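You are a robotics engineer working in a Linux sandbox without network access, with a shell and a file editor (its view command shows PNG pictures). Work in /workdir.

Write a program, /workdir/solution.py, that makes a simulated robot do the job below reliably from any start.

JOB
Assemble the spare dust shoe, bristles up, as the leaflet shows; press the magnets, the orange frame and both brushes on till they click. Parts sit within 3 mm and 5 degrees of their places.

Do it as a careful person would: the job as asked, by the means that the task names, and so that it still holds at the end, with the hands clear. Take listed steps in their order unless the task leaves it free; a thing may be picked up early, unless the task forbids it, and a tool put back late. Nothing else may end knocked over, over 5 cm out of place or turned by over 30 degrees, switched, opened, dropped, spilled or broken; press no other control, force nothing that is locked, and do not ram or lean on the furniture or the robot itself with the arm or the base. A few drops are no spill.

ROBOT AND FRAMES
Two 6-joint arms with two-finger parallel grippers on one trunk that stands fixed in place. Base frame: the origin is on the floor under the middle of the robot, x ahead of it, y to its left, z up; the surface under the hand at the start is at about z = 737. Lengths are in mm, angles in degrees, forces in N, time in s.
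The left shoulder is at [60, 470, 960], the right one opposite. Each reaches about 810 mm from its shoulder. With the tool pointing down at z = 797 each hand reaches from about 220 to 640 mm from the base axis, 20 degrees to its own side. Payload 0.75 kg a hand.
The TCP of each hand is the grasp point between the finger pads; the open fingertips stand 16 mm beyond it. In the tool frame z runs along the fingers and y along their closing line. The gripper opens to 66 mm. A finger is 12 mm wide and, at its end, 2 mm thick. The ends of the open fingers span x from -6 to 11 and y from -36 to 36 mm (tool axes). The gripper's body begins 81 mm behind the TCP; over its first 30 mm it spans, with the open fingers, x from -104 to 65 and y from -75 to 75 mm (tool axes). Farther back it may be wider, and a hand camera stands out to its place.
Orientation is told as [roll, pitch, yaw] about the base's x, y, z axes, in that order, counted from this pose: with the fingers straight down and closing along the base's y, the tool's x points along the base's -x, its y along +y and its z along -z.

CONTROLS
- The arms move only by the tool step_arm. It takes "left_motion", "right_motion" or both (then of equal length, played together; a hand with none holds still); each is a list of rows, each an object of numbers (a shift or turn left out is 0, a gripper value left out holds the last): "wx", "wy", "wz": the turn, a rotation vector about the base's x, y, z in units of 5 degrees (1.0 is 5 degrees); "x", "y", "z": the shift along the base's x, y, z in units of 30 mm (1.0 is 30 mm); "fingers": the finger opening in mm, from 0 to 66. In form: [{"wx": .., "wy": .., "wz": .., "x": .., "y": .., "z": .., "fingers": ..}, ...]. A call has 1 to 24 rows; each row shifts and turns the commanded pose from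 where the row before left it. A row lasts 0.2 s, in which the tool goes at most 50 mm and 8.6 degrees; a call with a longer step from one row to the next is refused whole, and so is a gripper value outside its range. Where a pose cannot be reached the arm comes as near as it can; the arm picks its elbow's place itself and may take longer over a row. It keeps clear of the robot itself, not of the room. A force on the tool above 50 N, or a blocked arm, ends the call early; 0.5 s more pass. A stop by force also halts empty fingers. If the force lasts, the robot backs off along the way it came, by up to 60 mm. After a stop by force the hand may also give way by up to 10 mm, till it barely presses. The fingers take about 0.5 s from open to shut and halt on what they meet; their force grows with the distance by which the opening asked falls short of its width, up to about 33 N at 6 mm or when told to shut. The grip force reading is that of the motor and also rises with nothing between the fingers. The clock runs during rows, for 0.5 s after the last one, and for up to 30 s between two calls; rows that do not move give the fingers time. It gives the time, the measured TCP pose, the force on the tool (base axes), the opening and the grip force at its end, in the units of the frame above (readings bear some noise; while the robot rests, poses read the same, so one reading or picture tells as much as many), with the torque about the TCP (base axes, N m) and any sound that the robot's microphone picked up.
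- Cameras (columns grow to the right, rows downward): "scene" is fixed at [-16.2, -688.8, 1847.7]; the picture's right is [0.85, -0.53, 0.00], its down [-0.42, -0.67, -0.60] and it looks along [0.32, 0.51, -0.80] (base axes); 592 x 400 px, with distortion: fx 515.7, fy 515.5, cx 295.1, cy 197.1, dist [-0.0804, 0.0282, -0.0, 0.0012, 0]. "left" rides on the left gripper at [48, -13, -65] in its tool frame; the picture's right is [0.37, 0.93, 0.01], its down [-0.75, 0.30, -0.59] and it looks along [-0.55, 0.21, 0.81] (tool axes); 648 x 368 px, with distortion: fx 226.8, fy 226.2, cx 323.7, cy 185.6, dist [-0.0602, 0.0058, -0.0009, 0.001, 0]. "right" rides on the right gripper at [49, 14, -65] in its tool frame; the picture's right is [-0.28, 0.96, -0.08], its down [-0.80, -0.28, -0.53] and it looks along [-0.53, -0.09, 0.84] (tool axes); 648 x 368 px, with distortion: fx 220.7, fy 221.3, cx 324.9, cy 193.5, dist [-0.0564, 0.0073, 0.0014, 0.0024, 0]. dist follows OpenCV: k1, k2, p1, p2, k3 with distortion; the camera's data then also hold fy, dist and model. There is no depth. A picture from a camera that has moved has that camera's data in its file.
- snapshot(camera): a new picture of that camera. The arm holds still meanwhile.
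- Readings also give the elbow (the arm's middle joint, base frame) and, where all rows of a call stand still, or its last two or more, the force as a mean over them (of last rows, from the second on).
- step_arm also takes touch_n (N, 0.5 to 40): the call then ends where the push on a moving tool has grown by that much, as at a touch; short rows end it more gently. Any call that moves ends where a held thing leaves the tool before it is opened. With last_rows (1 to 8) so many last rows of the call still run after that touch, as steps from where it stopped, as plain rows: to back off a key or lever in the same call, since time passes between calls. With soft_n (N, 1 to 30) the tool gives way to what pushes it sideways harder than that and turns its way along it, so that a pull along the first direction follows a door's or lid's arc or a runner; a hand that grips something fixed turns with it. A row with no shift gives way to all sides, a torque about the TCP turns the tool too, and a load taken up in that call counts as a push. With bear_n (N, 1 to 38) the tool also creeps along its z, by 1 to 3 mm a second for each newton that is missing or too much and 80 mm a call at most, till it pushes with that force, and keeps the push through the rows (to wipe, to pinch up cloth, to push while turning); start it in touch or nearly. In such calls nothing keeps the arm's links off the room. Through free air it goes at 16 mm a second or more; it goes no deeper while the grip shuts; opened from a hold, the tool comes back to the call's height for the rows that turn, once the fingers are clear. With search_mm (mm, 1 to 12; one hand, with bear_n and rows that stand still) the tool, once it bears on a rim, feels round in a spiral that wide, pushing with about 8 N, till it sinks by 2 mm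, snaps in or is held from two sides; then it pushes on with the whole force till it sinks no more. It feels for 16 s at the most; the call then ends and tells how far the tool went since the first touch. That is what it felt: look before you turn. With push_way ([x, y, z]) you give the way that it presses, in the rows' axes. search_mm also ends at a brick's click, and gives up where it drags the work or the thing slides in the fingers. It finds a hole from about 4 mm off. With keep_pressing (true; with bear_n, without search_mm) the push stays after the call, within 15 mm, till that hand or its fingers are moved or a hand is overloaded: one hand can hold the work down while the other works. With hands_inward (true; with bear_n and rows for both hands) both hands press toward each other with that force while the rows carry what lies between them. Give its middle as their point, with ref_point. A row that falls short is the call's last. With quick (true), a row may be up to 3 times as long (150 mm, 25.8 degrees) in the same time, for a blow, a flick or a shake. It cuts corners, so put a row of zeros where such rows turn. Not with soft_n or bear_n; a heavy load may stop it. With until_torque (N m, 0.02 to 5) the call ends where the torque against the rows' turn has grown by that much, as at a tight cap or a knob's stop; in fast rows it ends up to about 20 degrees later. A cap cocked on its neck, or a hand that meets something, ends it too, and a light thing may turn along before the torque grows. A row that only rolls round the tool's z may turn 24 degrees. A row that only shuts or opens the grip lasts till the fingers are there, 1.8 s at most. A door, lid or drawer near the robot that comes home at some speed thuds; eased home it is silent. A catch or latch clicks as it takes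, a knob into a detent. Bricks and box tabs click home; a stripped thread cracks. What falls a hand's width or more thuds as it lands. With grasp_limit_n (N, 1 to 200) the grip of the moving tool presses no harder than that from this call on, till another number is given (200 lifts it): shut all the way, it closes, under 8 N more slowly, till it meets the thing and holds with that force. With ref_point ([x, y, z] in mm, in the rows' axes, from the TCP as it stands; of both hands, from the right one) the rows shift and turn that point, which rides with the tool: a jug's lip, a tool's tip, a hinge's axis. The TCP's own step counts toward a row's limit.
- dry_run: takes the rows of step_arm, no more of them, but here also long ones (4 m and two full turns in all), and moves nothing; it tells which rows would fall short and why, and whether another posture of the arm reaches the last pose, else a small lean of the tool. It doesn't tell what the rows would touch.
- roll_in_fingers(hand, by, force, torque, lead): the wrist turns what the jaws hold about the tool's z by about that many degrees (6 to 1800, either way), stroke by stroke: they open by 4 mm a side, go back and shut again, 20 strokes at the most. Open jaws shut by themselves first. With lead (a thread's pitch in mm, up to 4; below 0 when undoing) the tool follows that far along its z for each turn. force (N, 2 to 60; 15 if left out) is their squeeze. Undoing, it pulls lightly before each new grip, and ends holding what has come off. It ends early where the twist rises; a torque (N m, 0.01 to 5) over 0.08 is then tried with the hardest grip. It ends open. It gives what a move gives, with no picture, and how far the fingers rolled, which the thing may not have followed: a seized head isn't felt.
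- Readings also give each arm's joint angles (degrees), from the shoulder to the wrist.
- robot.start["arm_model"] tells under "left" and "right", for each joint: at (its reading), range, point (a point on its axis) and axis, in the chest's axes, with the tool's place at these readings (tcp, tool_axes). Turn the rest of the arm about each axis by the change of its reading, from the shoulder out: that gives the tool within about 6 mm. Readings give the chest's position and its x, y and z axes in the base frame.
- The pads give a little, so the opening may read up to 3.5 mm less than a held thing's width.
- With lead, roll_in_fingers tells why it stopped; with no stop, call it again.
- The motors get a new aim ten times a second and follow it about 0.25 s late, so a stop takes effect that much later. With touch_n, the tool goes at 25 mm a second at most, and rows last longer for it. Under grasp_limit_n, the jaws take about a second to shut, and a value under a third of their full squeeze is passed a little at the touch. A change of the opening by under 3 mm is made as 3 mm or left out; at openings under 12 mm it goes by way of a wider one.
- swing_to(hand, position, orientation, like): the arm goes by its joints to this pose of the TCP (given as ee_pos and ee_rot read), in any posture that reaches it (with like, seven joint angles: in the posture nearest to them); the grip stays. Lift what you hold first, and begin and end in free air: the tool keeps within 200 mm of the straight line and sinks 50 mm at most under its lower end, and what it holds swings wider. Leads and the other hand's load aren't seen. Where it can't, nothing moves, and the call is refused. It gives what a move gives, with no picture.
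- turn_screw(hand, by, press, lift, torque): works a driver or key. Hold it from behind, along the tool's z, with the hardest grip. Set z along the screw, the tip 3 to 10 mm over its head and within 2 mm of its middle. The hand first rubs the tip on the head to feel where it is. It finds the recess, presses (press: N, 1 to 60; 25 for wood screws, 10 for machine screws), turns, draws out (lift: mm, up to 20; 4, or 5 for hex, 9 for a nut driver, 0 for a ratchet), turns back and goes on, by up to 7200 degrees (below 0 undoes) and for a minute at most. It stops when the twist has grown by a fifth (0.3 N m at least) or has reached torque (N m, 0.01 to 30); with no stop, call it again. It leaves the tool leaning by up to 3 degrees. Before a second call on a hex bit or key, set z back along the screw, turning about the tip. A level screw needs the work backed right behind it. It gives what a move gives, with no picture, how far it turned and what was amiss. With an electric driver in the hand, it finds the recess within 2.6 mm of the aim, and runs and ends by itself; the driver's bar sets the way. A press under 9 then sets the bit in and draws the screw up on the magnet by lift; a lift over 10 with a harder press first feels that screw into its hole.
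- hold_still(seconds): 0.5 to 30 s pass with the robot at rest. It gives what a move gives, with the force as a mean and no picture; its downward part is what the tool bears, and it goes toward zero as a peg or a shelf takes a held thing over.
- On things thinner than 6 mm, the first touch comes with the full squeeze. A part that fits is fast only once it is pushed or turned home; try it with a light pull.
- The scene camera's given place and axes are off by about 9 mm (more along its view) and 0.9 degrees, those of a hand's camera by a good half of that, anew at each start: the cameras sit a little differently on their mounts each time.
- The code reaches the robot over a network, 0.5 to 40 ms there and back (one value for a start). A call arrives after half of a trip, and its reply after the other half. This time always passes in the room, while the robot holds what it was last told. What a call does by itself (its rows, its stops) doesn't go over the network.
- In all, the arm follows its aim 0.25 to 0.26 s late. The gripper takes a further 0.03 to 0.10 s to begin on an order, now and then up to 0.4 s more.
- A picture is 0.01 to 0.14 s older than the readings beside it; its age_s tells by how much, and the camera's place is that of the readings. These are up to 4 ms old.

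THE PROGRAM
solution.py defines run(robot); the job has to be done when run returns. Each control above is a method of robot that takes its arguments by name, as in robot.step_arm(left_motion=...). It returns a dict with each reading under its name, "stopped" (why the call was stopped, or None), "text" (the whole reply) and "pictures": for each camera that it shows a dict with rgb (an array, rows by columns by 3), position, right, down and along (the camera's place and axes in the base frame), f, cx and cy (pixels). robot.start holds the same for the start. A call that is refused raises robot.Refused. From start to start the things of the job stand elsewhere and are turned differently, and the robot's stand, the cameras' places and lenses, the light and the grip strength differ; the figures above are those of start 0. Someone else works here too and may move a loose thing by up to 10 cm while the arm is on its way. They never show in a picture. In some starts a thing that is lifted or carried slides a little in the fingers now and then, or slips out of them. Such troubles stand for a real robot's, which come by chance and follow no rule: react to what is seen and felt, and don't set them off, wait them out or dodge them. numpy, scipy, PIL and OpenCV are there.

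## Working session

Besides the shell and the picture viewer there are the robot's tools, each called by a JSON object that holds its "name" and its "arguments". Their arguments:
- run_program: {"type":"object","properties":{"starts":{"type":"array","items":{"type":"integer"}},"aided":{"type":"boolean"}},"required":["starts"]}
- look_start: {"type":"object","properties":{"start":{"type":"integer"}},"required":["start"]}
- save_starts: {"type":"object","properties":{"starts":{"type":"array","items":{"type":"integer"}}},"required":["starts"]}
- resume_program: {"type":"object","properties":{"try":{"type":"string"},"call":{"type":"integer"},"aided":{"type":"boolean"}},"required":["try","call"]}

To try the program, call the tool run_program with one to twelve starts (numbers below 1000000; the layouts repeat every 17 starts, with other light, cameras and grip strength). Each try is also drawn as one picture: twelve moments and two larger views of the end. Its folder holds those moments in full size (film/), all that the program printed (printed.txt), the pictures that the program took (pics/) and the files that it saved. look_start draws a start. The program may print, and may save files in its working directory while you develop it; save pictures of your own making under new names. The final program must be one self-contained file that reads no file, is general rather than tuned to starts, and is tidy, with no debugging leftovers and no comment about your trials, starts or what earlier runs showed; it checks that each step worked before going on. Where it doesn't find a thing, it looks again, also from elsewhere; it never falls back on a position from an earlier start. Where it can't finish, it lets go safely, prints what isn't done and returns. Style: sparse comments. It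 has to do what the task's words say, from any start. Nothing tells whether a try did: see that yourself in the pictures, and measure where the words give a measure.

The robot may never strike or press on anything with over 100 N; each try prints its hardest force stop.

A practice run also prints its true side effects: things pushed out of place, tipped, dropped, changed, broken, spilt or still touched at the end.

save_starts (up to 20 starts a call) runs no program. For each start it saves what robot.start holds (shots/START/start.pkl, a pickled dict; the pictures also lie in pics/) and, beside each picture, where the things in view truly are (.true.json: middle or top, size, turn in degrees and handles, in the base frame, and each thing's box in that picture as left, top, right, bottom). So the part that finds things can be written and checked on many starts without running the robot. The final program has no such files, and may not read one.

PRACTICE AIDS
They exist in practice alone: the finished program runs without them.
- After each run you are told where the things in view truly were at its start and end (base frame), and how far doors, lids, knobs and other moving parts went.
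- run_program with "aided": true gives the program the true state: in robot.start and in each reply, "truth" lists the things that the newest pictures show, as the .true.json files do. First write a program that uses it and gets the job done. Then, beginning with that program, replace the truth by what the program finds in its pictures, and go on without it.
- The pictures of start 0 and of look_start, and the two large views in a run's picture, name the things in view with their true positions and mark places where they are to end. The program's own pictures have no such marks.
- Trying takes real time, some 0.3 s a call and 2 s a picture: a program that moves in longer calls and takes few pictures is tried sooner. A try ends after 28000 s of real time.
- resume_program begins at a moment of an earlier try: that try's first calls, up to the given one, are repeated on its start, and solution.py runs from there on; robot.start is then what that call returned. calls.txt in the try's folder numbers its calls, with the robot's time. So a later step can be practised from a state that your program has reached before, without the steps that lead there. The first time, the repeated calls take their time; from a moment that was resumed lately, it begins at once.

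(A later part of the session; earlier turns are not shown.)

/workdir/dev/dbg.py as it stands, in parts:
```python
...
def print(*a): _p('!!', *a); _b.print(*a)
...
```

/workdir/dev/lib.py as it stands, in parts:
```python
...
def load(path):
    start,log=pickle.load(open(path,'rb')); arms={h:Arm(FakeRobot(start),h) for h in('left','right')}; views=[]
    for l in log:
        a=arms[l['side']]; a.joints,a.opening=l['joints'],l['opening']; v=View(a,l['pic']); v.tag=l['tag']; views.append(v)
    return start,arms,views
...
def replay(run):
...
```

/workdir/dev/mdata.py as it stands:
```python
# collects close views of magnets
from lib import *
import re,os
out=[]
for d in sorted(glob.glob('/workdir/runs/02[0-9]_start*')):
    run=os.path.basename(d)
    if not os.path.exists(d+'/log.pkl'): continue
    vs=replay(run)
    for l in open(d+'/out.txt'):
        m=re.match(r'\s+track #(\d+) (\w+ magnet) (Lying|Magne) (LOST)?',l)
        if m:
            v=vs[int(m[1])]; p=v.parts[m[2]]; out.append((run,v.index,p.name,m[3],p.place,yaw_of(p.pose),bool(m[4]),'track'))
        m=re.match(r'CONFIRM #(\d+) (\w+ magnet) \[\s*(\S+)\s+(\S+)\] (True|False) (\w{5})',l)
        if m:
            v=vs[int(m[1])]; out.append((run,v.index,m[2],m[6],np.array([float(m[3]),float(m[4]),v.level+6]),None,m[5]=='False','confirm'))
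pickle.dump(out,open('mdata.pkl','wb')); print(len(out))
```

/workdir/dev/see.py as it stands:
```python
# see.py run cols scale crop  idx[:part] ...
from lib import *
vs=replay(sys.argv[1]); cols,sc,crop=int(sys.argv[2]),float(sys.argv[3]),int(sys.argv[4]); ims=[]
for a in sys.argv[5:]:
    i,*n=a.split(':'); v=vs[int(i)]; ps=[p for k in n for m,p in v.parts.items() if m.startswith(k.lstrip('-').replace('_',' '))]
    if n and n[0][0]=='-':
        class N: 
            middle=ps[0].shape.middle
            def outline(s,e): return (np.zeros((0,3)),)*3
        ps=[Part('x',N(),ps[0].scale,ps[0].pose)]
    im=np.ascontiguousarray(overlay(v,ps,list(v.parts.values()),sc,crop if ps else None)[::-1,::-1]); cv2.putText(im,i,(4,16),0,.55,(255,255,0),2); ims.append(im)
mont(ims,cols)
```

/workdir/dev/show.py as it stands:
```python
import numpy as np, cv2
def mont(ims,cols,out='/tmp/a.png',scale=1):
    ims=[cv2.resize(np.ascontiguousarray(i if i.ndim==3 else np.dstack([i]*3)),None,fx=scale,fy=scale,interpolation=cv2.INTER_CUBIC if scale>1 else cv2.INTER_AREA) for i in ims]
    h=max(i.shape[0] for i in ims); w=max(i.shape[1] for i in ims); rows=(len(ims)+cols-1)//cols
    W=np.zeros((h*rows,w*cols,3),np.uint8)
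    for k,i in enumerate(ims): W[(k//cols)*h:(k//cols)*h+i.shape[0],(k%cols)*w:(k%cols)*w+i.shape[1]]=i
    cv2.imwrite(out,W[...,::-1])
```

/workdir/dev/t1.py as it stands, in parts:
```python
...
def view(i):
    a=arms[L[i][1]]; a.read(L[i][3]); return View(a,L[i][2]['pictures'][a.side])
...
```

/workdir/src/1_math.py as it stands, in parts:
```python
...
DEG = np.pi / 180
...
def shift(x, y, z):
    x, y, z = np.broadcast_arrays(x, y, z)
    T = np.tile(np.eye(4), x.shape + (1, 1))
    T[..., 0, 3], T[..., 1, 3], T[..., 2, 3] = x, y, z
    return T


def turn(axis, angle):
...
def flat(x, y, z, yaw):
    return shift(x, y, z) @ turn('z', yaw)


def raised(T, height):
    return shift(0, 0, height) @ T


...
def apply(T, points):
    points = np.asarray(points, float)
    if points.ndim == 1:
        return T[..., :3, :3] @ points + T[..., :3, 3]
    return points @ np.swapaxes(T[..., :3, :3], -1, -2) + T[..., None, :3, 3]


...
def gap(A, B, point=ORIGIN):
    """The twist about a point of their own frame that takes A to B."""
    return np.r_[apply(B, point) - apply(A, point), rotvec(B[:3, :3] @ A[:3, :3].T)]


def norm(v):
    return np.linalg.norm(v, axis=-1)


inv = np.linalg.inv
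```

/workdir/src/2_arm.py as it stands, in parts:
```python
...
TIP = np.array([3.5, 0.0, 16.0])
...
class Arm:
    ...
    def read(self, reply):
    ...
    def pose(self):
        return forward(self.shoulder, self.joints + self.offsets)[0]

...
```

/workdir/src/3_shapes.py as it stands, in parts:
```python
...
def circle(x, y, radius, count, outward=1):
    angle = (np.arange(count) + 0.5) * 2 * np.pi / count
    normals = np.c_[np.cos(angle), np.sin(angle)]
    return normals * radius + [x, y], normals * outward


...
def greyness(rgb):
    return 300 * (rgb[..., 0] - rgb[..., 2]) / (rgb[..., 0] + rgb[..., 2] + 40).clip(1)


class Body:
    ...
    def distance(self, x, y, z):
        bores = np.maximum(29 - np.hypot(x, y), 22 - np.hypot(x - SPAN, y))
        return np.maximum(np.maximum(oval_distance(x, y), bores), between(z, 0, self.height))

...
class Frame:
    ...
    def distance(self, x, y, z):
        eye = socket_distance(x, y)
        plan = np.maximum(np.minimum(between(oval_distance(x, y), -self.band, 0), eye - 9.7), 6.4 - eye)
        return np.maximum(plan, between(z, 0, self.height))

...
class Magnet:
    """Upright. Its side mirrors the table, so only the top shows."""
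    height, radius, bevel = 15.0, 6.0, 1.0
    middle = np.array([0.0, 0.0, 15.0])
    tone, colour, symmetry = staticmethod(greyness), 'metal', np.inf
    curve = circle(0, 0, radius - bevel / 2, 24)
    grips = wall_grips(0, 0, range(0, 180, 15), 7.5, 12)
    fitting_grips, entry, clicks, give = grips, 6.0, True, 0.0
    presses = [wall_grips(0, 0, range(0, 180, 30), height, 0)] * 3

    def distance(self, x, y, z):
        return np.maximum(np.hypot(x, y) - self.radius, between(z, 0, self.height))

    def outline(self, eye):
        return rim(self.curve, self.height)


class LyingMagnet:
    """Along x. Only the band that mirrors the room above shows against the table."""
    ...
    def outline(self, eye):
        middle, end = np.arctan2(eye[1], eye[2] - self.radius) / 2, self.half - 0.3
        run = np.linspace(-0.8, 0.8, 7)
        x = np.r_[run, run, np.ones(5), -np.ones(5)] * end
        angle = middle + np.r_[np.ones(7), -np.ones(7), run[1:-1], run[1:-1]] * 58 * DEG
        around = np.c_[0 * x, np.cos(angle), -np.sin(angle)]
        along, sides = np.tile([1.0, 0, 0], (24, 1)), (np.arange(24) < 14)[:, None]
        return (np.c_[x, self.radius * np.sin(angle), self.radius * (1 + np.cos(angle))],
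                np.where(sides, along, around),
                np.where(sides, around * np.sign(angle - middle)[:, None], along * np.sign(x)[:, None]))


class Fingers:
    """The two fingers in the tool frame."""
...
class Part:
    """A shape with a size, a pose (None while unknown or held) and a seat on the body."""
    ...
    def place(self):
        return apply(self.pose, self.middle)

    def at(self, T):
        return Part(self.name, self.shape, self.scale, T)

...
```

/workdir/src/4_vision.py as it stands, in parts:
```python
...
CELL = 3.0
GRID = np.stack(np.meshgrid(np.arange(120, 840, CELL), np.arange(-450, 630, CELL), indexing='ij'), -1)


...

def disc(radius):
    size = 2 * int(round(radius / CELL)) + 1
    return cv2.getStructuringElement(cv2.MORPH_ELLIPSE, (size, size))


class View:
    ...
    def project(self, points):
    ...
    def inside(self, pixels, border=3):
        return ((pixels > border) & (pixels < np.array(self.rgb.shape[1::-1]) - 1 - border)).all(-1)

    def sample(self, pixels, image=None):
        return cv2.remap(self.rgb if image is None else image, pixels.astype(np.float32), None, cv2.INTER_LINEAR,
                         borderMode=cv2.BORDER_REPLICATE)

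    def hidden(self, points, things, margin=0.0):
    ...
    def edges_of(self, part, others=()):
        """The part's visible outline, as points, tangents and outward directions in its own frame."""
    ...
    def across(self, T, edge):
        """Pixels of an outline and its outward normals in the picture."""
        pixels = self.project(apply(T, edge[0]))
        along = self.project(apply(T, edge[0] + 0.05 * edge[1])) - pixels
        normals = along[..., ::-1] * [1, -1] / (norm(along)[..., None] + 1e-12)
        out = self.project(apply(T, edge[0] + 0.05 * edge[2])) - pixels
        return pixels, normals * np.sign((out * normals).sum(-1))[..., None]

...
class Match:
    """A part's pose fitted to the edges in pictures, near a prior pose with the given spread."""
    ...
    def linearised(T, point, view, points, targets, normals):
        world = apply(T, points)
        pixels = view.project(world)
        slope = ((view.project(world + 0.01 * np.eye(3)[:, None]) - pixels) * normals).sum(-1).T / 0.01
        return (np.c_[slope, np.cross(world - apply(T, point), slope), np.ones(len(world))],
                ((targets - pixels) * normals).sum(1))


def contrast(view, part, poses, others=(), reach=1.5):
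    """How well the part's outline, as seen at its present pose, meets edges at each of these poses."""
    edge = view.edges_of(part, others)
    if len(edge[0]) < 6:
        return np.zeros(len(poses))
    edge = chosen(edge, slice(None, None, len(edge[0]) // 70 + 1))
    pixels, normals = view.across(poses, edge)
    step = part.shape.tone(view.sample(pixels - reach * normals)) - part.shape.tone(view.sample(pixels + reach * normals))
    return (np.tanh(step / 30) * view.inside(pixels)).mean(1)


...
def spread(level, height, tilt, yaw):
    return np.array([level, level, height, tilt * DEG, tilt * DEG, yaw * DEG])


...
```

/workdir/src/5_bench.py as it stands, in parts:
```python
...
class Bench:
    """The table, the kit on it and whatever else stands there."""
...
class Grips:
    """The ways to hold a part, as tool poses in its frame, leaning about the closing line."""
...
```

View /tmp/a.png

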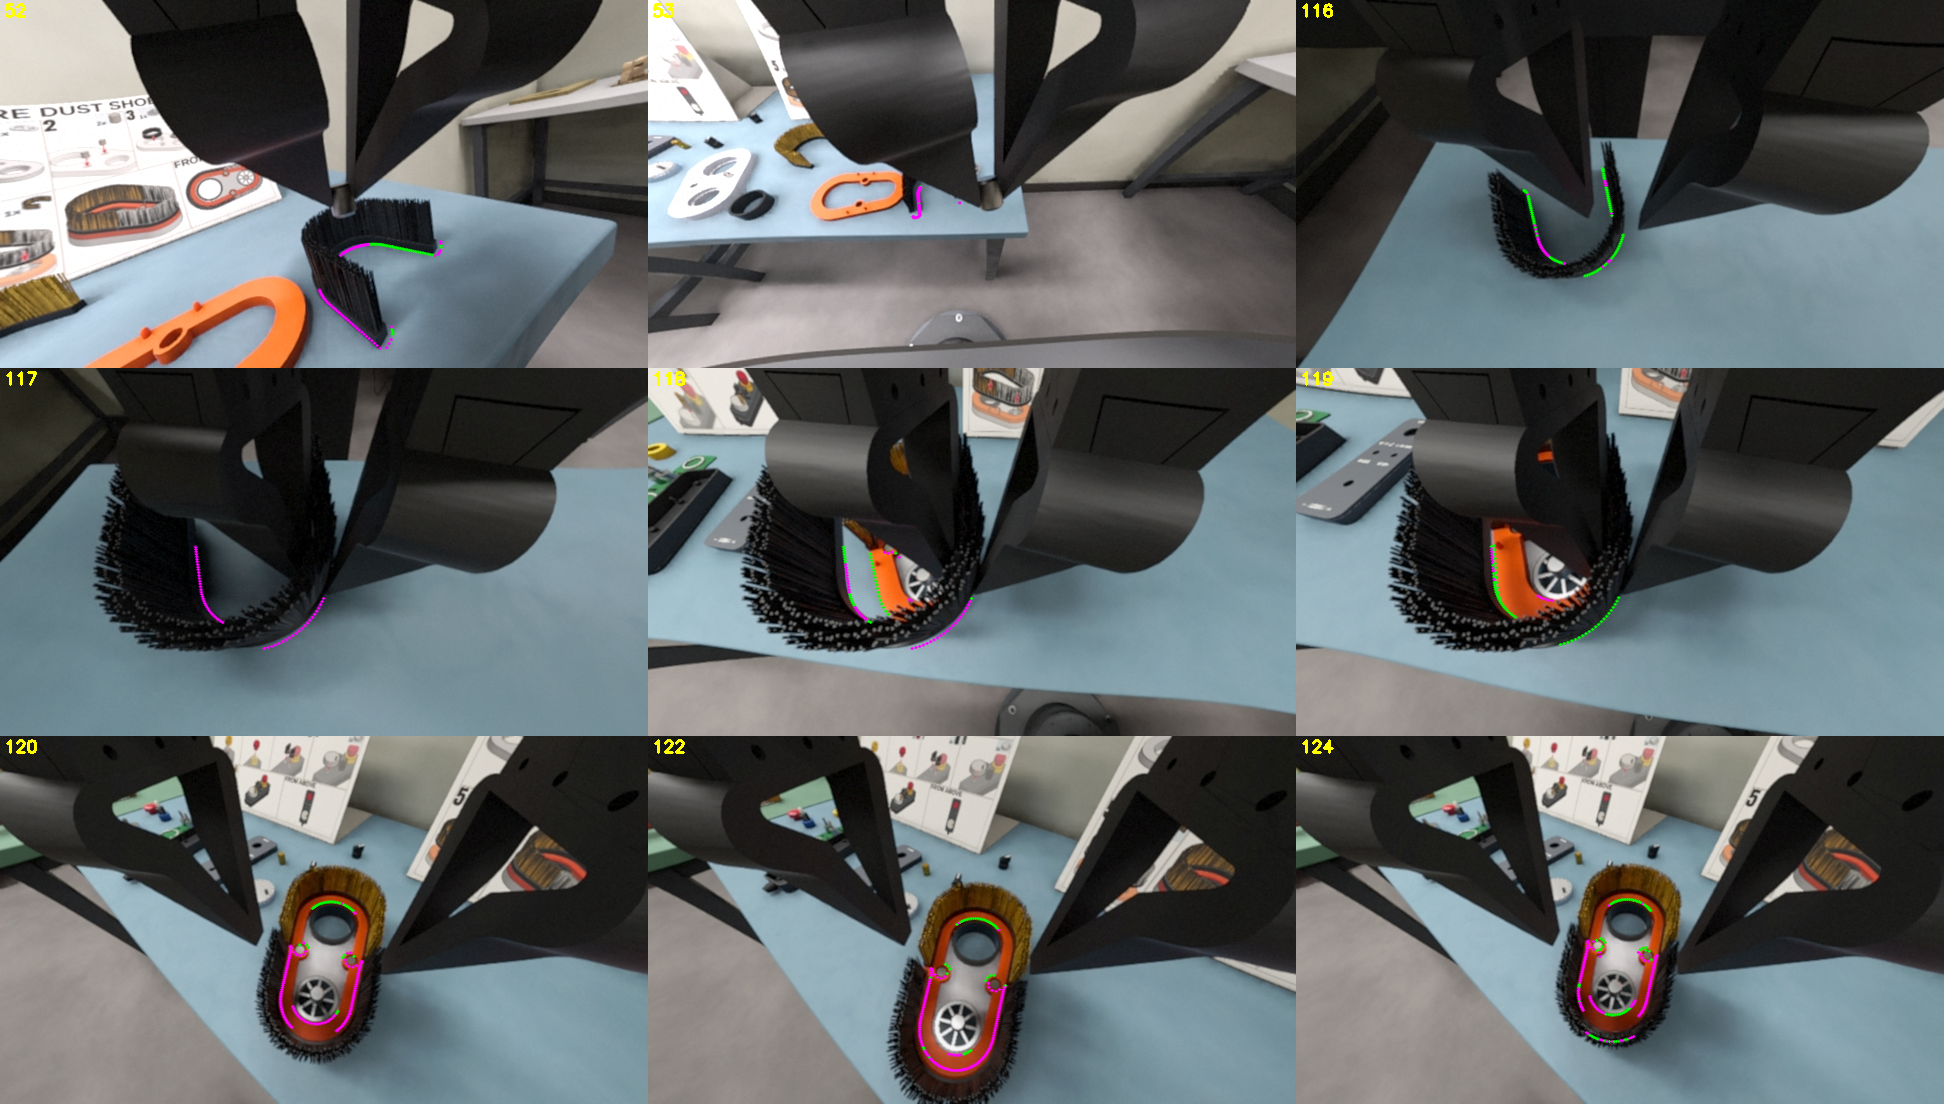

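```bash
cd /workdir/dev && cat > x.py <<'P'
from lib import *
def sd(view,part,others,sp):
    e=view.edges_of(part,others); H=np.diag(1/sp**2); pt=np.array([46.,0,0])
    if len(e[0]):
        px,n=view.across(part.pose,e); J=Match.linearised(part.pose,pt,view,e[0],px,n)[0][:,:6]; H=H+J.T@J/(3.0 if 'brush' in part.name else 2.)**2
    C=inv(H); return np.sqrt(C[0,0]+C[1,1]+C[5,5]*45**2),len(e[0])
res={}
for run in ('020_start2','020_start10','020_start12','021_start0','021_start1','021_start3','021_start5','021_start11'):
    vs=replay(run)
    for v in (vs[0],):
        b=Bench(740,.97); b.shoe=list(b.parts); b.magnets[0].shape=b.magnets[1].shape=Magnet(); b.place(b.body,shift(400,0,740))
        for k,p in enumerate(b.brushes):
            g=Grips(b,p,p.shape.grips[:13],[0]); held=p.at(raised(p.pose,23)); oth=[o for o in b.parts if o not in b.brushes[k:] and o is not b.frame]
            for i,G in enumerate(g.poses):
                w=copy(v); w.tool=held.pose@G; w.pose=w.tool@v.arm.mount; w.eye=w.pose[:3,3]; w.fingers=Part('f',Fingers(9),T=w.tool); w.load=[held]
                res.setdefault((p.name,i//2*15-90,i%2,round(G[0,0]*p.shape.opens,2)),[]).append(sd(w,held,[],spread(2,.7,1,3))+sd(w,b.frame,oth,spread(2,.02,.01,2)))
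for k,r in res.items(): r=np.array(r); print(k,'held',r[:,0].round(1),int(r[:,1].min()),'frame',r[:,2].round(1),int(r[:,3].min()))
P
python3 x.py
```

```text
('wide brush', -90, 0, np.float64(-1.0)) held [1.5 1.8 2.3 2.2 2.1 2.2 1.6 2.1] 32 frame [0.6 0.7 1.2 1.6 1.2 1.5 0.6 1. ] 27
('wide brush', -90, 1, np.float64(1.0)) held [0.6 0.5 0.6 0.6 0.6 0.7 0.4 0.5] 55 frame [0.4 0.4 0.4 0.4 0.4 0.4 0.3 0.4] 67
('wide brush', -75, 0, np.float64(-0.97)) held [1.  1.3 1.9 2.1 1.6 2.  1.2 1.5] 30 frame [0.4 0.6 0.8 1.3 0.9 1.2 0.5 0.7] 26
('wide brush', -75, 1, np.float64(0.97)) held [1.1 0.8 1.2 0.8 0.8 0.9 1.1 0.7] 56 frame [0.5 0.4 1.1 0.4 0.5 0.5 0.4 0.4] 40
('wide brush', -60, 0, np.float64(-0.87)) held [0.9 0.7 1.3 1.4 0.9 1.5 0.7 0.8] 32 frame [0.4 0.5 0.5 0.8 0.6 0.9 0.5 0.6] 31
('wide brush', -60, 1, np.float64(0.87)) held [1.1 1.  1.3 1.  1.  1.1 1.1 0.9] 56 frame [0.6 0.4 1.  0.3 0.7 0.4 0.4 0.4] 31
('wide brush', -45, 0, np.float64(-0.71)) held [1.9 0.6 0.8 1.  0.9 0.8 0.7 0.7] 11 frame [0.4 0.4 0.3 0.6 0.4 0.7 0.4 0.4] 30
('wide brush', -45, 1, np.float64(0.71)) held [0.9 1.1 1.1 1.  1.1 1.2 0.9 1. ] 55 frame [0.5 0.4 0.6 0.4 0.6 0.5 0.4 0.5] 64
('wide brush', -30, 0, np.float64(-0.5)) held [2.8 0.6 1.  0.9 0.9 0.7 0.8 0.8] 7 frame [0.5 0.4 0.3 0.5 0.4 0.6 0.3 0.3] 25
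('wide brush', -30, 1, np.float64(0.5)) held [0.8 1.  0.9 0.9 1.1 1.1 0.8 1. ] 50 frame [0.5 0.5 0.6 0.4 0.6 0.4 0.5 0.5] 78
('wide brush', -15, 0, np.float64(-0.26)) held [2.9 0.7 2.6 2.4 0.9 0.7 2.4 2.6] 6 frame [0.3 0.3 0.3 0.5 0.3 0.5 0.3 0.3] 20
('wide brush', -15, 1, np.float64(0.26)) held [1.1 0.9 2.3 1.  1.  1.1 0.7 0.9] 31 frame [0.4 0.5 0.4 0.4 0.3 0.4 0.4 0.4] 90
('wide brush', 0, 0, np.float64(-0.0)) held [2.8 2.2 2.6 2.4 1.3 1.1 2.3 2.7] 7 frame [0.3 0.3 0.3 0.6 0.3 0.3 0.4 0.3] 21
('wide brush', 0, 1, np.float64(0.0)) held [0.9 2.2 1.5 1.  2.3 1.1 2.2 2.3] 32 frame [0.5 0.5 0.5 0.4 0.5 0.5 0.4 0.5] 72
('wide brush', 15, 0, np.float64(0.26)) held [1.9 2.2 2.6 2.4 3.1 2.3 1.4 2.7] 4 frame [0.5 0.4 0.3 0.6 0.3 0.4 0.4 0.4] 45
('wide brush', 15, 1, np.float64(-0.26)) held [0.8 1.  0.9 0.8 1.  0.9 0.8 0.9] 46 frame [0.5 0.5 0.6 0.5 0.6 0.6 0.4 0.6] 42
('wide brush', 30, 0, np.float64(0.5)) held [2.3 1.3 1.9 2.4 2.2 2.1 1.3 1.7] 12 frame [0.5 0.4 0.4 0.6 0.4 0.5 0.4 0.4] 47
('wide brush', 30, 1, np.float64(-0.5)) held [0.8 1.  0.9 0.8 1.  0.9 0.8 0.9] 53 frame [0.5 0.6 0.5 0.6 0.6 0.7 0.5 0.6] 30
('wide brush', 45, 0, np.float64(0.71)) held [2.2 1.4 1.7 1.5 2.  1.5 1.3 1.6] 23 frame [0.5 0.4 0.4 0.7 0.4 0.6 0.5 0.5] 41
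('wide brush', 45, 1, np.float64(-0.71)) held [0.8 0.9 0.9 1.2 0.9 1.  0.8 0.9] 59 frame [0.5 0.7 0.6 0.7 0.6 0.8 0.5 0.6] 34
('wide brush', 60, 0, np.float64(0.87)) held [2.5 1.2 2.1 2.2 1.7 1.4 1.3 1.8] 25 frame [0.5 0.4 0.6 1.  0.4 0.6 0.8 0.6] 31
('wide brush', 60, 1, np.float64(-0.87)) held [0.9 1.1 1.5 1.8 1.5 1.8 0.8 1.5] 60 frame [0.7 0.7 0.9 1.  0.8 0.9 0.5 0.8] 33
('wide brush', 75, 0, np.float64(0.97)) held [2.4 1.3 2.  2.8 0.7 1.1 1.6 2.3] 13 frame [0.8 0.4 0.8 1.1 0.4 0.5 1.  0.6] 31
('wide brush', 75, 1, np.float64(-0.97)) held [1.7 1.7 1.9 2.1 1.9 2.1 1.4 1.9] 60 frame [1.  0.9 1.4 1.2 1.2 1.3 0.7 1. ] 21
('wide brush', 90, 0, np.float64(1.0)) held [1.1 0.9 1.1 2.7 0.7 2.3 1.5 1.1] 15 frame [0.5 0.4 0.7 0.6 0.4 0.4 0.6 0.6] 50
('wide brush', 90, 1, np.float64(-1.0)) held [1.  1.1 2.2 1.2 2.2 2.2 1.1 2.1] 60 frame [0.7 0.7 1.7 1.2 1.6 1.5 1.  1.4] 17
('narrow brush', -90, 0, np.float64(-1.0)) held [0.7 0.8 1.9 1.  2.  1.3 0.9 1.6] 31 frame [0.6 0.7 1.2 1.6 1.4 1.  0.7 1.1] 17
('narrow brush', -90, 1, np.float64(1.0)) held [1.  0.5 0.5 0.5 0.5 0.7 0.7 0.5] 42 frame [0.3 0.4 0.4 0.4 0.4 0.4 0.3 0.4] 82
('narrow brush', -75, 0, np.float64(-0.97)) held [0.6 0.9 1.4 1.6 1.4 1.7 0.7 1.1] 30 frame [0.5 0.7 1.  1.5 1.7 1.3 0.9 1.2] 9
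('narrow brush', -75, 1, np.float64(0.97)) held [1.  0.7 1.1 0.7 0.7 0.8 1.  0.6] 51 frame [0.4 0.4 0.7 0.4 0.5 0.5 0.3 0.4] 32
('narrow brush', -60, 0, np.float64(-0.87)) held [0.5 0.6 1.1 1.  0.7 1.2 0.7 0.7] 30 frame [0.6 0.8 0.9 1.9 1.1 1.3 1.7 0.9] 6
('narrow brush', -60, 1, np.float64(0.87)) held [1.  0.8 1.2 0.8 0.9 0.9 1.  0.8] 50 frame [0.6 0.4 1.8 0.4 0.8 0.5 0.4 0.6] 19
('narrow brush', -45, 0, np.float64(-0.71)) held [0.5 0.7 0.9 0.6 0.8 0.7 0.7 0.7] 33 frame [0.5 0.5 0.5 1.6 0.5 1.  0.5 0.5] 14
('narrow brush', -45, 1, np.float64(0.71)) held [1.  1.  1.1 0.9 1.  1.1 0.8 0.9] 50 frame [0.7 0.5 1.4 0.4 0.9 0.4 0.5 0.7] 26
('narrow brush', -30, 0, np.float64(-0.5)) held [0.7 0.7 0.9 0.7 1.2 0.8 0.9 1. ] 22 frame [0.3 0.4 0.3 0.5 0.4 0.6 0.4 0.4] 31
('narrow brush', -30, 1, np.float64(0.5)) held [0.8 1.  0.9 1.  1.1 1.1 0.8 1. ] 46 frame [0.7 0.6 0.9 0.5 0.8 0.5 0.5 0.7] 38
('narrow brush', -15, 0, np.float64(-0.26)) held [2.3 2.2 3.2 2.3 2.4 2.3 2.3 2.3] 2 frame [0.3 0.4 0.3 0.5 0.4 0.5 0.4 0.4] 26
('narrow brush', -15, 1, np.float64(0.26)) held [0.7 1.  0.9 0.8 1.  1.  0.8 0.9] 52 frame [0.7 0.6 0.9 0.6 0.7 0.6 0.5 0.7] 48
('narrow brush', 0, 0, np.float64(0.0)) held [2.3 1.  3.2 2.3 1.1 0.9 2.3 2.3] 2 frame [0.4 0.4 0.4 0.9 0.3 0.5 0.4 0.4] 13
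('narrow brush', 0, 1, np.float64(0.0)) held [2.2 0.9 0.9 0.8 1.  0.9 0.7 0.9] 30 frame [0.5 0.7 0.6 0.9 0.9 1.  0.6 0.9] 30
('narrow brush', 15, 0, np.float64(0.26)) held [1.1 1.4 3.1 2.3 1.8 1.4 1.1 2.2] 2 frame [0.4 0.4 0.3 0.5 0.4 0.4 0.4 0.4] 53
('narrow brush', 15, 1, np.float64(-0.26)) held [0.9 2.3 1.  1.  2.3 2.3 2.2 2.3] 33 frame [0.7 0.7 0.8 0.6 0.8 0.7 0.5 0.8] 21
('narrow brush', 30, 0, np.float64(0.5)) held [1.5 1.3 3.1 2.2 1.3 1.6 1.3 1.7] 2 frame [0.4 0.4 0.3 0.4 0.4 0.5 0.4 0.4] 58
('narrow brush', 30, 1, np.float64(-0.5)) held [0.8 0.9 0.9 0.8 1.  0.9 0.8 0.9] 43 frame [0.7 0.7 0.9 0.6 0.9 0.7 0.5 0.8] 14
('narrow brush', 45, 0, np.float64(0.71)) held [1.4 1.1 2.1 1.6 2.2 1.3 1.3 1.4] 17 frame [0.3 0.4 0.4 0.5 0.3 0.5 0.4 0.4] 58
('narrow brush', 45, 1, np.float64(-0.71)) held [0.8 0.9 0.9 0.8 0.9 0.9 0.8 0.9] 51 frame [0.7 1.  1.  1.  1.  1.  0.7 0.9] 13
('narrow brush', 60, 0, np.float64(0.87)) held [2.3 0.9 1.1 1.3 0.9 1.1 1.  1.7] 27 frame [0.4 0.4 0.5 0.6 0.3 0.4 0.5 0.4] 57
('narrow brush', 60, 1, np.float64(-0.87)) held [0.8 0.9 1.3 1.5 1.3 1.5 0.8 1.1] 51 frame [0.9 1.  1.2 0.9 1.  1.1 0.8 0.9] 11
('narrow brush', 75, 0, np.float64(0.97)) held [2.1 1.4 2.  2.6 0.6 1.8 1.9 1. ] 16 frame [0.4 0.3 0.5 0.5 0.3 0.4 0.5 0.4] 75
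('narrow brush', 75, 1, np.float64(-0.97)) held [1.4 1.4 1.8 1.9 1.6 1.9 1.  1.6] 47 frame [1.1 1.1 1.7 1.2 1.5 1.3 0.8 1.2] 8
('narrow brush', 90, 0, np.float64(1.0)) held [0.9 0.5 1.1 1.2 0.5 0.5 0.9 1.2] 43 frame [0.4 0.3 0.6 0.6 0.4 0.4 0.6 0.4] 76
('narrow brush', 90, 1, np.float64(-1.0)) held [1.9 1.8 2.1 2.2 2.1 2.2 1.5 1.9] 47 frame [1.4 1.2 1.8 1.1 1.7 1.2 1.  1.6] 6
```

```bash
cd /workdir/dev && python3 - <<'P'
from lib import *
for run,a,b in (('021_start5',358,392),('021_start6',208,226)):
    mv=pickle.load(open(f'../runs/{run}/moves.pkl','rb'))
    for m in mv:
        if a<=m['call']<=b and m['side']=='left': print(m['call'],len(m['aims']),apply(m['T'],TIP).round(),'aim-q',(m['aim']-m['q'])/DEG,'lead',m['lead'][:,0]/DEG,'h',m['heading'].astype(int),m['opening'])
    print()
P
grep -n "left the tool" -B1 -A2 ../runs/021_start5/calls.txt | cut -c1-400 | head; sed -n '364,368p' ../runs/021_start5/calls.txt | cut -c1-200
```

```text
358 5 [390. 124. 756.] aim-q [-0.01 -1.16  0.33 -0.16  0.18 -0.19] lead [ 0.15 -1.73 -0.13 -0.01 -0.11 -0.46] h [-1  1  1  1 -1  1] 42.8
361 1 [389. 125. 747.] aim-q [ 0.56 -1.16  0.27 -0.42  0.23 -0.18] lead [ 0.21 -1.85 -0.15 -0.14  0.09 -0.46] h [ 1  1  1 -1 -1 -1] 42.8
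362 6 [390. 124. 741.] aim-q [ 0.07 -1.   -0.61 -0.43  0.17 -0.31] lead [ 0.25 -1.89 -0.15 -0.23  0.16 -0.16] h [-1  1 -1 -1 -1 -1] 42.8
363 0 [390. 124. 740.] aim-q [ 0.06 -1.04 -0.62 -0.34  0.18 -0.33] lead [ 0.25 -1.89 -0.15 -0.23  0.16 -0.16] h [-1  1 -1 -1 -1 -1] 26.2
366 7 [388. 123. 815.] aim-q [ 0.25 -1.72 -0.15 -0.23  0.16 -0.16] lead [ 0.25 -1.89 -0.15 -0.23  0.16 -0.16] h [-1 -1 -1 -1  1 -1] 0.0
367 0 [388. 123. 815.] aim-q [ 0.25 -1.72 -0.15 -0.12  0.15 -0.15] lead [ 0.25 -1.89 -0.15 -0.23  0.16 -0.16] h [-1 -1 -1 -1  1 -1] 9.9
368 2 [387. 124. 835.] aim-q [ 0.31 -2.66 -0.79 -0.53  0.36 -0.31] lead [ 0.25 -1.89 -0.15 -0.23  0.16 -0.16] h [-1 -1 -1 -1  1 -1] 9.9
369 13 [247. 235. 962.] aim-q [-0.71 -1.5  -0.58  0.18  0.72 -1.47] lead [ 0.25 -2.23 -0.29 -0.23  0.29 -0.  ] h [-1 -1  1  1  1 -1] 66.0
372 8 [362. 229. 963.] aim-q [ 0.31 -0.65 -1.85  0.51  0.8  -0.37] lead [-0.44 -1.72 -0.9   0.09  0.57 -0.72] h [ 1  1 -1  1  1  1] 66.0
375 7 [481. 230. 936.] aim-q [ 0.5  -0.9  -1.04  0.2  -0.4  -0.83] lead [-0.09 -1.59 -1.19  0.34  0.66 -0.71] h [ 1  1 -1  1 -1 -1] 66.0
378 13 [ 293.  469. 1003.] aim-q [ 0.88 -0.64 -1.1  -0.11  0.44  0.28] lead [ 0.11 -1.7  -0.84  0.19  0.13 -0.62] h [ 1 -1  1 -1  1  1] 66.0
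389 18 [415. 119. 851.] aim-q [ 0.12 -0.51 -1.78 -0.41  0.57  0.18] lead [ 0.51 -0.92 -1.39  0.01  0.23 -0.23] h [-1  1 -1 -1 -1  1] 66.0
392 7 [443. 134. 813.] aim-q [ 0.43 -1.07 -1.01 -0.13  0.42 -0.7 ] lead [ 0.46 -1.15 -1.35 -0.29  0.65 -0.17] h [ 1  1 -1 -1 -1 -1] 66.0

208 7 [372.  -2. 821.] aim-q [-0.39 -2.43 -1.66 -0.02  0.94  0.02] lead [-0.09 -1.76 -0.61  0.18  0.59 -0.04] h [-1 -1 -1 -1  1 -1] 10.1
209 17 [497. 448. 811.] aim-q [ 0.11 -2.49 -0.16 -0.04  0.83 -0.1 ] lead [-0.09 -1.69 -0.82  0.18  0.66 -0.04] h [ 1 -1  1 -1 -1 -1] 10.1
212 3 [497. 446. 780.] aim-q [-0.39 -1.2   0.12  0.03  0.32  0.13] lead [-0.13 -2.15 -0.73  0.1   0.96  0.11] h [-1  1  1 -1 -1  1] 10.1
215 6 [499. 445. 766.] aim-q [-0.14 -1.82 -0.59  0.1   0.76  0.  ] lead [-0.14 -2.12 -0.59  0.1   0.76  0.  ] h [-1  1  1 -1 -1 -1] 0.0
216 0 [498. 446. 767.] aim-q [-0.12 -1.77 -0.58 -0.1   0.45  0.09] lead [-0.14 -2.12 -0.59  0.1   0.76  0.  ] h [-1  1  1 -1 -1 -1] 9.8
217 7 [494. 446. 838.] aim-q [-0.18 -2.35 -1.73  0.07  0.86 -0.05] lead [-0.14 -2.12 -0.59  0.1   0.76  0.  ] h [-1 -1 -1 -1  1 -1] 10.1
218 16 [244. 233. 963.] aim-q [ 0.13 -1.37 -1.16 -0.36  0.88  0.84] lead [-0.14 -2.05 -1.15  0.1   0.67  0.  ] h [-1 -1  1  1  1  1] 65.5
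221 8 [366. 231. 964.] aim-q [ 0.58 -0.67 -2.12 -0.47  0.75  0.79] lead [ 0.37 -1.49 -1.61 -0.48  0.68  0.6 ] h [ 1  1 -1 -1  1  1] 65.5
224 7 [482. 232. 935.] aim-q [ 0.52 -0.41 -2.44 -0.35  0.69  0.69] lead [ 0.34 -1.53 -1.6  -0.39  0.61  0.58] h [ 1  1 -1  1 -1 -1] 65.5

364 648.6 s hold_still
365 648.6 s snapshot
366 651.4 s step_arm
367 652.7 s step_arm
368 653.8 s step_arm
```

```bash
cd /workdir && cp -r src /tmp/src_021 && cat > dev/ed.py <<'P'
def sub(f,a,b):
    f='/workdir/src/'+f if f[0].isdigit() else f
    s=open(f).read(); assert s.count(a)==1,(f,s.count(a),a); open(f,'w').write(s.replace(a,b))
def span(f,a,z,b):
    "replaces from a up to (not including) z"
    f='/workdir/src/'+f if f[0].isdigit() else f
    s=open(f).read(); assert s.count(a)==1,(f,s.count(a),a); i=s.index(a); j=s.index(z,i+1) if z else len(s); open(f,'w').write(s[:i]+b+s[j:])
P
cd dev && python3 - <<'P'
from ed import *
sub('4_vision.py','def contrast(view,','''class Blob:
    """A magnet's form and pose, from the patch that it makes against the table."""
    step = 0.6

    def __init__(self, view, part, others, off):
        self.view, self.level = view, part.pose[2, 3]
        self.shape, self.pose, self.share = part.shape, part.pose, 0.0
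        middle, steps = self.cast(part.place), np.arange(-off - 16, off + 16, self.step)
        cells = middle + np.stack(np.meshgrid(steps, steps, [0]), -1)[:, :, 0]
        pixels = view.project(cells)
        free = view.inside(pixels) & (view.sample(pixels, view.open_pixels) > 0.9)
        free[free] = ~view.hidden(cells[free], [other for other in others if other.distance(part.place) < 70], 1.5)
        if free.mean() < 0.2:
            return
        warm = greyness(cv2.GaussianBlur(view.sample(pixels), (0, 0), 0.8))
        warm -= np.percentile(warm[free], 40)
        count, labels = cv2.connectedComponents((free & (warm > 17)).astype(np.uint8))
        for patch in (labels == label for label in range(1, count)):
            patch &= warm > 0.5 * np.percentile(warm[patch], 75)
            centre = cells[patch].mean(0)
            if not 35 < patch.sum() * self.step ** 2 < 350 or norm(centre - middle) > off + 4:
                continue
            for shape, yaw in [(Magnet(), 0)] + [(LyingMagnet(), yaw) for yaw in range(-90, 90, 3)]:
                T = part.pose @ turn('z', yaw * DEG)
                outline = apply(T, shape.outline(apply(inv(T), view.eye))[0] * part.scale)
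                offset = centre - self.cast(outline).mean(0)
                corners = cv2.convexHull(np.int32(16 * (self.cast(outline) + offset - cells[0, 0])[:, :2] / self.step))
                model = cv2.fillConvexPoly(np.zeros(patch.shape, np.uint8), corners, 1, shift=4) > 0
                share = (model & patch).sum() / ((model | patch) * np.where(free, 1, 0.3)).sum()
                if share > self.share:
                    offset *= (view.eye[2] - outline[:, 2].mean()) / (view.eye[2] - self.level)
                    self.shape, self.pose, self.share = shape, shift(*offset) @ T, share

    def cast(self, points):
        """Where the table lies behind these points."""
        sight = points - self.view.eye
        return self.view.eye + sight * (self.level - self.view.eye[2]) / sight[..., 2:]


def contrast(view,''')
P
cat > x.py <<'P'
from lib import *
import time
D=pickle.load(open('mdata.pkl','rb')); R=[]; cur=None
for run,i,name,form,place,yaw,lost,kind in D:
    if run!=cur: vs=replay(run); cur=run
    v=vs[i]; p=Part(name,LyingMagnet() if form=='Lying' else Magnet(),v.scale,flat(*place[:2],v.level,yaw or 0)); t=time.time()
    b=Blob(v,p,[o for n,o in v.parts.items() if n!=name],6)
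    R.append((form,lost,b.share,type(b.shape).__name__[:5],run,i,kind,gap(p.pose,b.pose)[[0,1,5]]/[1,1,DEG],time.time()-t))
for r in sorted(R,key=lambda r:r[:3]):
    if r[1] and r[2]>0 or r[0]!=r[3] or 0<r[2]<.74: print(*r[:2],'%.2f'%r[2],*r[3:8])
for f in('Lying','Magne'):
    s=[r for r in R if r[0]==f and not r[1]]; print(f,len(s),np.percentile([r[2] for r in s],[0,10,50,90]),np.std([r[7] for r in s if r[6]=='track'],0))
print(np.mean([r[8] for r in R]),sum(r[1] and r[2]==0 for r in R))
P
python3 mdata.py; python3 x.py
```

```text
155
Lying False 0.66 Lying 021_start6 44 track [ -1.74   0.53 -24.  ]
Lying False 0.73 Lying 021_start11 22 confirm [-0.67  0.14 57.  ]
Lying False 0.73 Lying 021_start11 39 track [-1.29 -0.54 12.  ]
Lying True 0.66 Lying 021_start6 122 confirm [ -1.48   0.76 -69.  ]
Lying True 0.68 Lying 021_start6 37 track [-1.78  0.82 27.  ]
Lying True 0.69 Lying 021_start6 45 track [ -1.85  -0.05 -24.  ]
Lying True 0.71 Lying 021_start4 22 confirm [-0.54  0.88 69.  ]
Lying True 0.75 Lying 021_start11 20 confirm [-0.62 -1.55 42.  ]
Lying True 0.76 Lying 021_start11 48 track [ -1.37  -0.09 -15.  ]
Lying True 0.76 Lying 021_start4 23 confirm [ 0.14 -0.59 63.  ]
Lying True 0.77 Lying 021_start6 33 track [ 0.44  0.38 -3.  ]
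Lying True 0.79 Lying 021_start5 41 track [-0.59  0.78 -3.  ]
Lying True 0.80 Lying 021_start6 124 confirm [ 1.55 -0.36 18.  ]
Lying True 0.80 Lying 021_start4 21 confirm [-0.13 -0.93 63.  ]
Lying True 0.82 Lying 020_start2 52 track [-0.53  0.14 -3.  ]
Lying True 0.85 Lying 021_start0 42 track [ 0.04 -0.17  3.  ]
Magne False 0.71 Magne 021_start6 49 track [0.88 0.43 0.  ]
Magne False 0.71 Magne 021_start11 43 track [-1.13  0.98  0.  ]
Magne False 0.72 Magne 021_start3 39 track [-0.52 -0.13  0.  ]
Magne False 0.74 Magne 021_start3 40 track [-0.1   0.52  0.  ]
Magne False 0.79 Lying 020_start10 48 track [ 1.19 -0.08 45.  ]
Magne True 0.63 Magne 021_start3 67 track [3.92 0.31 0.  ]
Magne True 0.86 Magne 021_start0 52 track [-0.42 -0.22  0.  ]
Lying 73 [0.   0.73 0.84 0.92] [1.24 0.95 7.54]
Magne 42 [0.71 0.75 0.86 0.91] [0.97 1.17 6.94]
0.07264564883324408 25
```

```bash
cd /workdir/dev && cat > blobs.py <<'P'
from lib import *
D=pickle.load(open('mdata.pkl','rb')); R=[]; cur=None
for run,i,name,form,place,yaw,lost,kind in D:
    if run!=cur: vs=replay(run); cur=run
    v=vs[i]; p=Part(name,LyingMagnet() if form=='Lying' else Magnet(),v.scale,flat(*place[:2],v.level,yaw or 0))
    b=Blob(v,p,[o for n,o in v.parts.items() if n!=name],6)
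    if lost and b.share==0: continue
    u=v.project(place); r=16*v.focal[0]/norm(place-v.eye)*1.1
    M=np.array([[r/80,0,u[0]-r],[0,r/80,u[1]-r]]); W=lambda a:cv2.warpAffine(a,M,(160,160),flags=cv2.INTER_CUBIC|cv2.WARP_INVERSE_MAP)
    im=W((255*(v.rgb/255)**.75).astype(np.uint8)); g=np.dstack([W(np.clip((greyness(v.rgb)-v.arm.table_tone)*1.8+50,0,255).astype(np.uint8))]*3)
    for q in (v.project(apply(b.pose,b.shape.outline(apply(inv(b.pose),v.eye))[0]*v.scale))-u+r)*80/r: cv2.circle(g,tuple(np.int32(q*16)),14,(255,0,0),-1,cv2.LINE_AA,4)
    im=np.ascontiguousarray(np.hstack([g,im])[::-1,::-1]); cv2.putText(im,f'{run[:4]}{run[9:]} {i} {form} {type(b.shape).__name__[:5]} {b.share:.2f}',(4,14),0,.45,(255,255,0),1); R.append((b.share-(form!=type(b.shape).__name__[:5]),im))
R.sort(key=lambda r:r[0]); mont([r[1] for r in R[:24]+R[60::12]],6)
P
rm -f /tmp/a.png; python3 blobs.py
```

```text
(no output)
```

View /tmp/a.png

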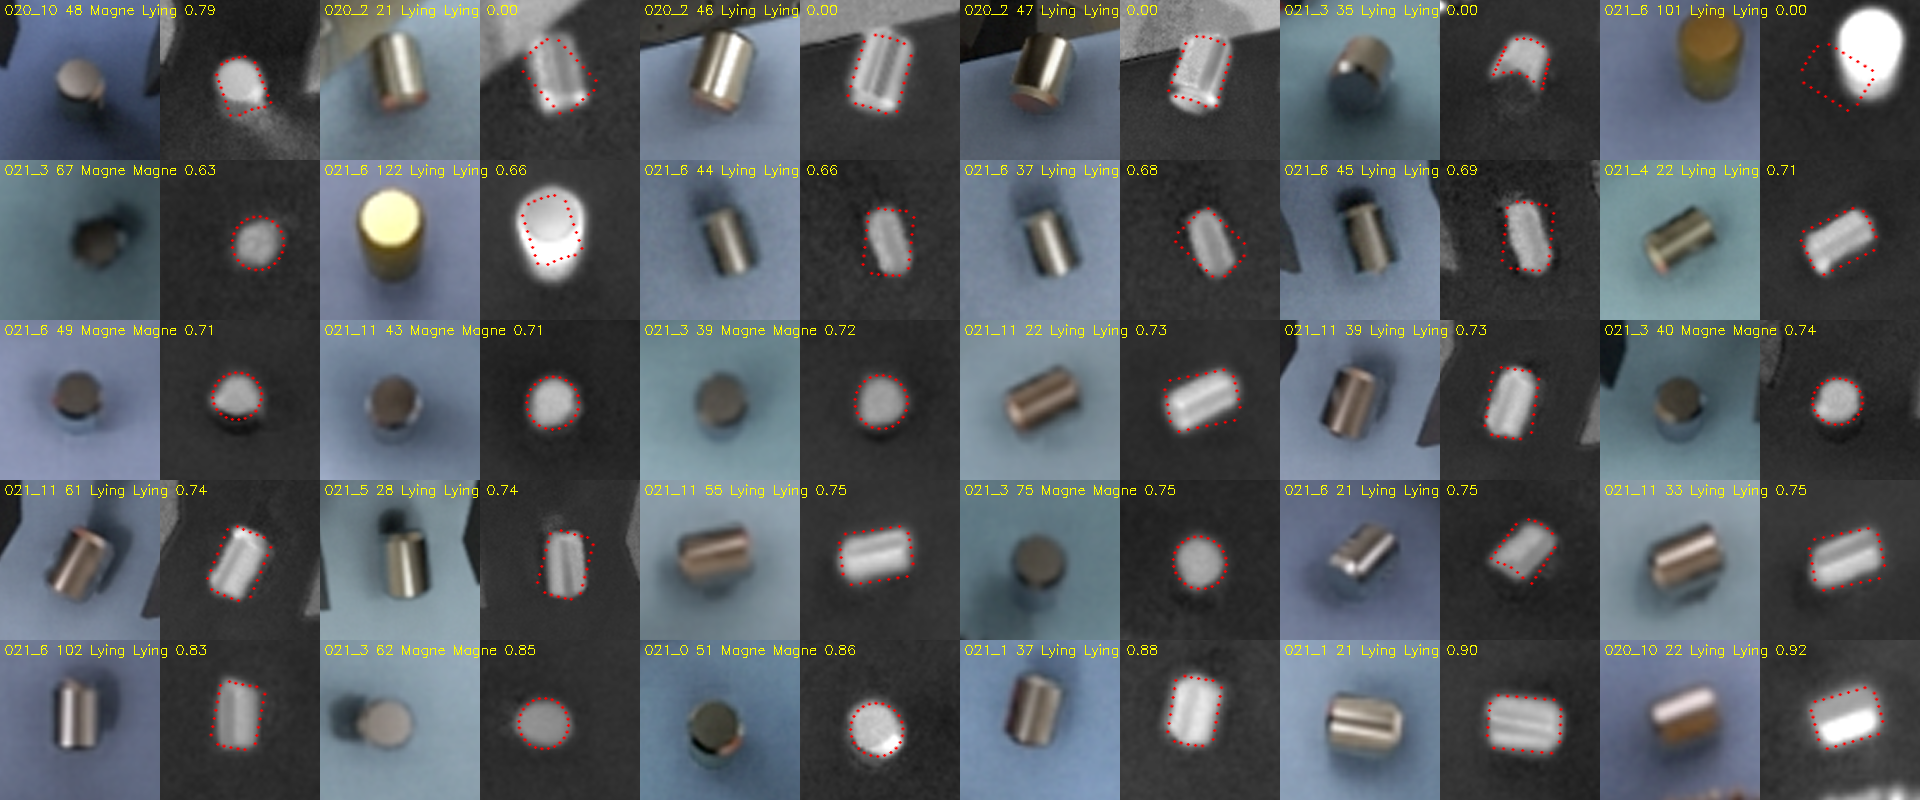

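```bash
cd /workdir/dev && python3 - <<'P'
from ed import *
span('4_vision.py','        count, labels = cv2.connectedComponents(','    def cast(','''        thing = (warm > 17).astype(np.uint8)
        free &= cv2.dilate(cv2.erode(thing, disc(10, self.step)), disc(11.5, self.step)) == 0
        count, labels = cv2.connectedComponents(thing * free)
        for patch in (labels == label for label in range(1, count)):
            patch &= warm > 0.5 * np.percentile(warm[patch], 60)
            centre = cells[patch].mean(0)
            if (30 < patch.sum() * self.step ** 2 < 320 and norm(centre - middle) < off + 4
                    and np.percentile(warm[patch], 30) < BRASS):
                self.fit(part, cells[0, 0], centre, patch, np.where(free, 1, 0.3))

    def fit(self, part, corner, centre, patch, weight):
        eye = self.view.eye
        for shape, yaw in [(Magnet(), 0)] + [(LyingMagnet(), yaw) for yaw in range(-90, 90, 3)]:
            T = part.pose @ turn('z', yaw * DEG)
            outline = apply(T, shape.outline(apply(inv(T), eye))[0] * part.scale)
            offset = centre - self.cast(outline).mean(0)
            hull = cv2.convexHull(np.int32(16 * (self.cast(outline) + offset - corner)[:, :2] / self.step))
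            model = cv2.blur(cv2.fillConvexPoly(np.zeros(patch.shape), hull, 1, shift=4), (3, 3))
            share = (model * patch).sum() / ((model * model + patch - model * patch) * weight).sum()
            if share > self.share:
                offset *= (eye[2] - outline[:, 2].mean()) / (eye[2] - self.level)
                self.shape, self.pose, self.share = shape, shift(*offset) @ T, share

''')
sub('4_vision.py','''def disc(radius):
    size = 2 * int(round(radius / CELL)) + 1''','''def disc(radius, cell=CELL):
    size = 2 * int(round(radius / cell)) + 1''')
sub('4_vision.py','np.arange(-450, 630, CELL), indexing=\'ij\'), -1)\n','np.arange(-450, 690, CELL), indexing=\'ij\'), -1)\nBRASS = 105.0\n')
sub('3_shapes.py','* 58 * DEG','* 47 * DEG')
sub('3_shapes.py','self.half - 0.3','self.half - 0.6')
sub('3_shapes.py','''    height, radius, bevel = 15.0, 6.0, 1.0''','''    height, radius, bevel = 15.0, 6.0, 1.0''')
sub('3_shapes.py','radius - bevel / 2, 24','radius - bevel, 24')
P
python3 x.py; cat > y.py <<'P'
from lib import *
D=pickle.load(open('mdata.pkl','rb')); cur=None; R=[]
oldfit=Blob.fit; M,L=Magnet,LyingMagnet
for run,i,name,form,place,yaw,lost,kind in D:
    if run!=cur: vs=replay(run); cur=run
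    v=vs[i]; p=Part(name,L() if form=='Lying' else M(),v.scale,flat(*place[:2],v.level,yaw or 0)); s=[]
    import lib
    for a,b in((M,M),(L,L)):
        lib.Magnet,lib.LyingMagnet=a,b; s.append(Blob(v,p,[o for n,o in v.parts.items() if n!=name],6).share)
    u=v.project(place+[0,0,3]); w=greyness(v.sample(u[None,None]))[0,0]-v.arm.table_tone
    if max(s): R.append((form,round(s[0]-s[1],2),run,i,round(w)))
for f in('Lying','Magne'): r=sorted([x for x in R if x[0]==f],key=lambda x:x[1]*(1 if f=='Magne' else -1)); print(r[:8])
print(sorted([x[4] for x in R])[-15:],sorted([x[4] for x in R])[:10])
P
python3 y.py; rm -f /tmp/a.png; python3 see.py 021_start3 2 1 0 35:first 34:first
```

```text
Lying True 0.57 Lying 021_start6 122 confirm [-1.58  1.25  0.  ]
Lying True 0.83 Lying 021_start6 45 track [-1.88 -0.08 -3.  ]
Lying True 0.86 Lying 021_start6 37 track [-1.94  0.62  0.  ]
Lying True 0.87 Lying 021_start4 22 confirm [-0.63  1.11 75.  ]
Lying True 0.89 Lying 021_start11 48 track [-1.4   0.16  0.  ]
Lying True 0.91 Lying 021_start6 33 track [0.2  0.03 9.  ]
Lying True 0.92 Lying 021_start11 20 confirm [-0.49 -1.57 66.  ]
Lying True 0.93 Lying 021_start4 23 confirm [ 0.22 -0.8  75.  ]
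Lying True 0.93 Lying 021_start0 42 track [-0.03 -0.23  6.  ]
Lying True 0.93 Lying 021_start4 21 confirm [-0.08 -1.23 75.  ]
Lying True 0.94 Lying 021_start5 41 track [-0.57  0.65  3.  ]
Lying True 0.94 Lying 020_start2 52 track [-0.53  0.06 -9.  ]
Magne False 0.55 Lying 020_start10 48 track [ 0.3  -3.28 39.  ]
Magne False 0.82 Lying 021_start3 74 confirm [ 3.63  1.61 57.  ]
Magne False 0.84 Lying 020_start10 47 track [ 3.47  1.18 66.  ]
Magne False 0.84 Lying 021_start11 66 track [-0.68  2.35 57.  ]
Magne True 0.86 Magne 021_start3 67 track [3.89 0.33 0.  ]
Magne True 0.88 Magne 021_start0 52 track [-0.42 -0.24  0.  ]
Lying 73 [0.   0.84 0.92 0.94] [1.24 0.97 6.09]
Magne 42 [0.55 0.84 0.89 0.92] [ 1.05  1.34 14.39]
0.0812543838254867 26
[('Lying', np.float64(-0.05), '020_start2', 47, 77), ('Lying', np.float64(-0.17), '021_start6', 44, 68), ('Lying', np.float64(-0.17), '021_start6', 122, 102), ('Lying', np.float64(-0.19), '021_start6', 37, 68), ('Lying', np.float64(-0.2), '021_start6', 45, 70), ('Lying', np.float64(-0.21), '020_start2', 21, 48), ('Lying', np.float64(-0.21), '021_start11', 39, 82), ('Lying', np.float64(-0.22), '020_start12', 47, 50)]
[('Magne', np.float64(-0.16), '020_start10', 48, 81), ('Magne', np.float64(-0.04), '021_start11', 66, 54), ('Magne', np.float64(-0.03), '020_start10', 47, 83), ('Magne', np.float64(-0.01), '021_start3', 74, 36), ('Magne', np.float64(0.01), '021_start0', 47, 81), ('Magne', np.float64(0.04), '021_start0', 51, 85), ('Magne', np.float64(0.06), '020_start10', 33, 97), ('Magne', np.float64(0.06), '021_start11', 65, 67)]
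[90, 90, 90, 90, 91, 93, 96, 96, 97, 97, 98, 98, 99, 100, 102] [28, 29, 32, 36, 37, 39, 40, 40, 40, 42]
```

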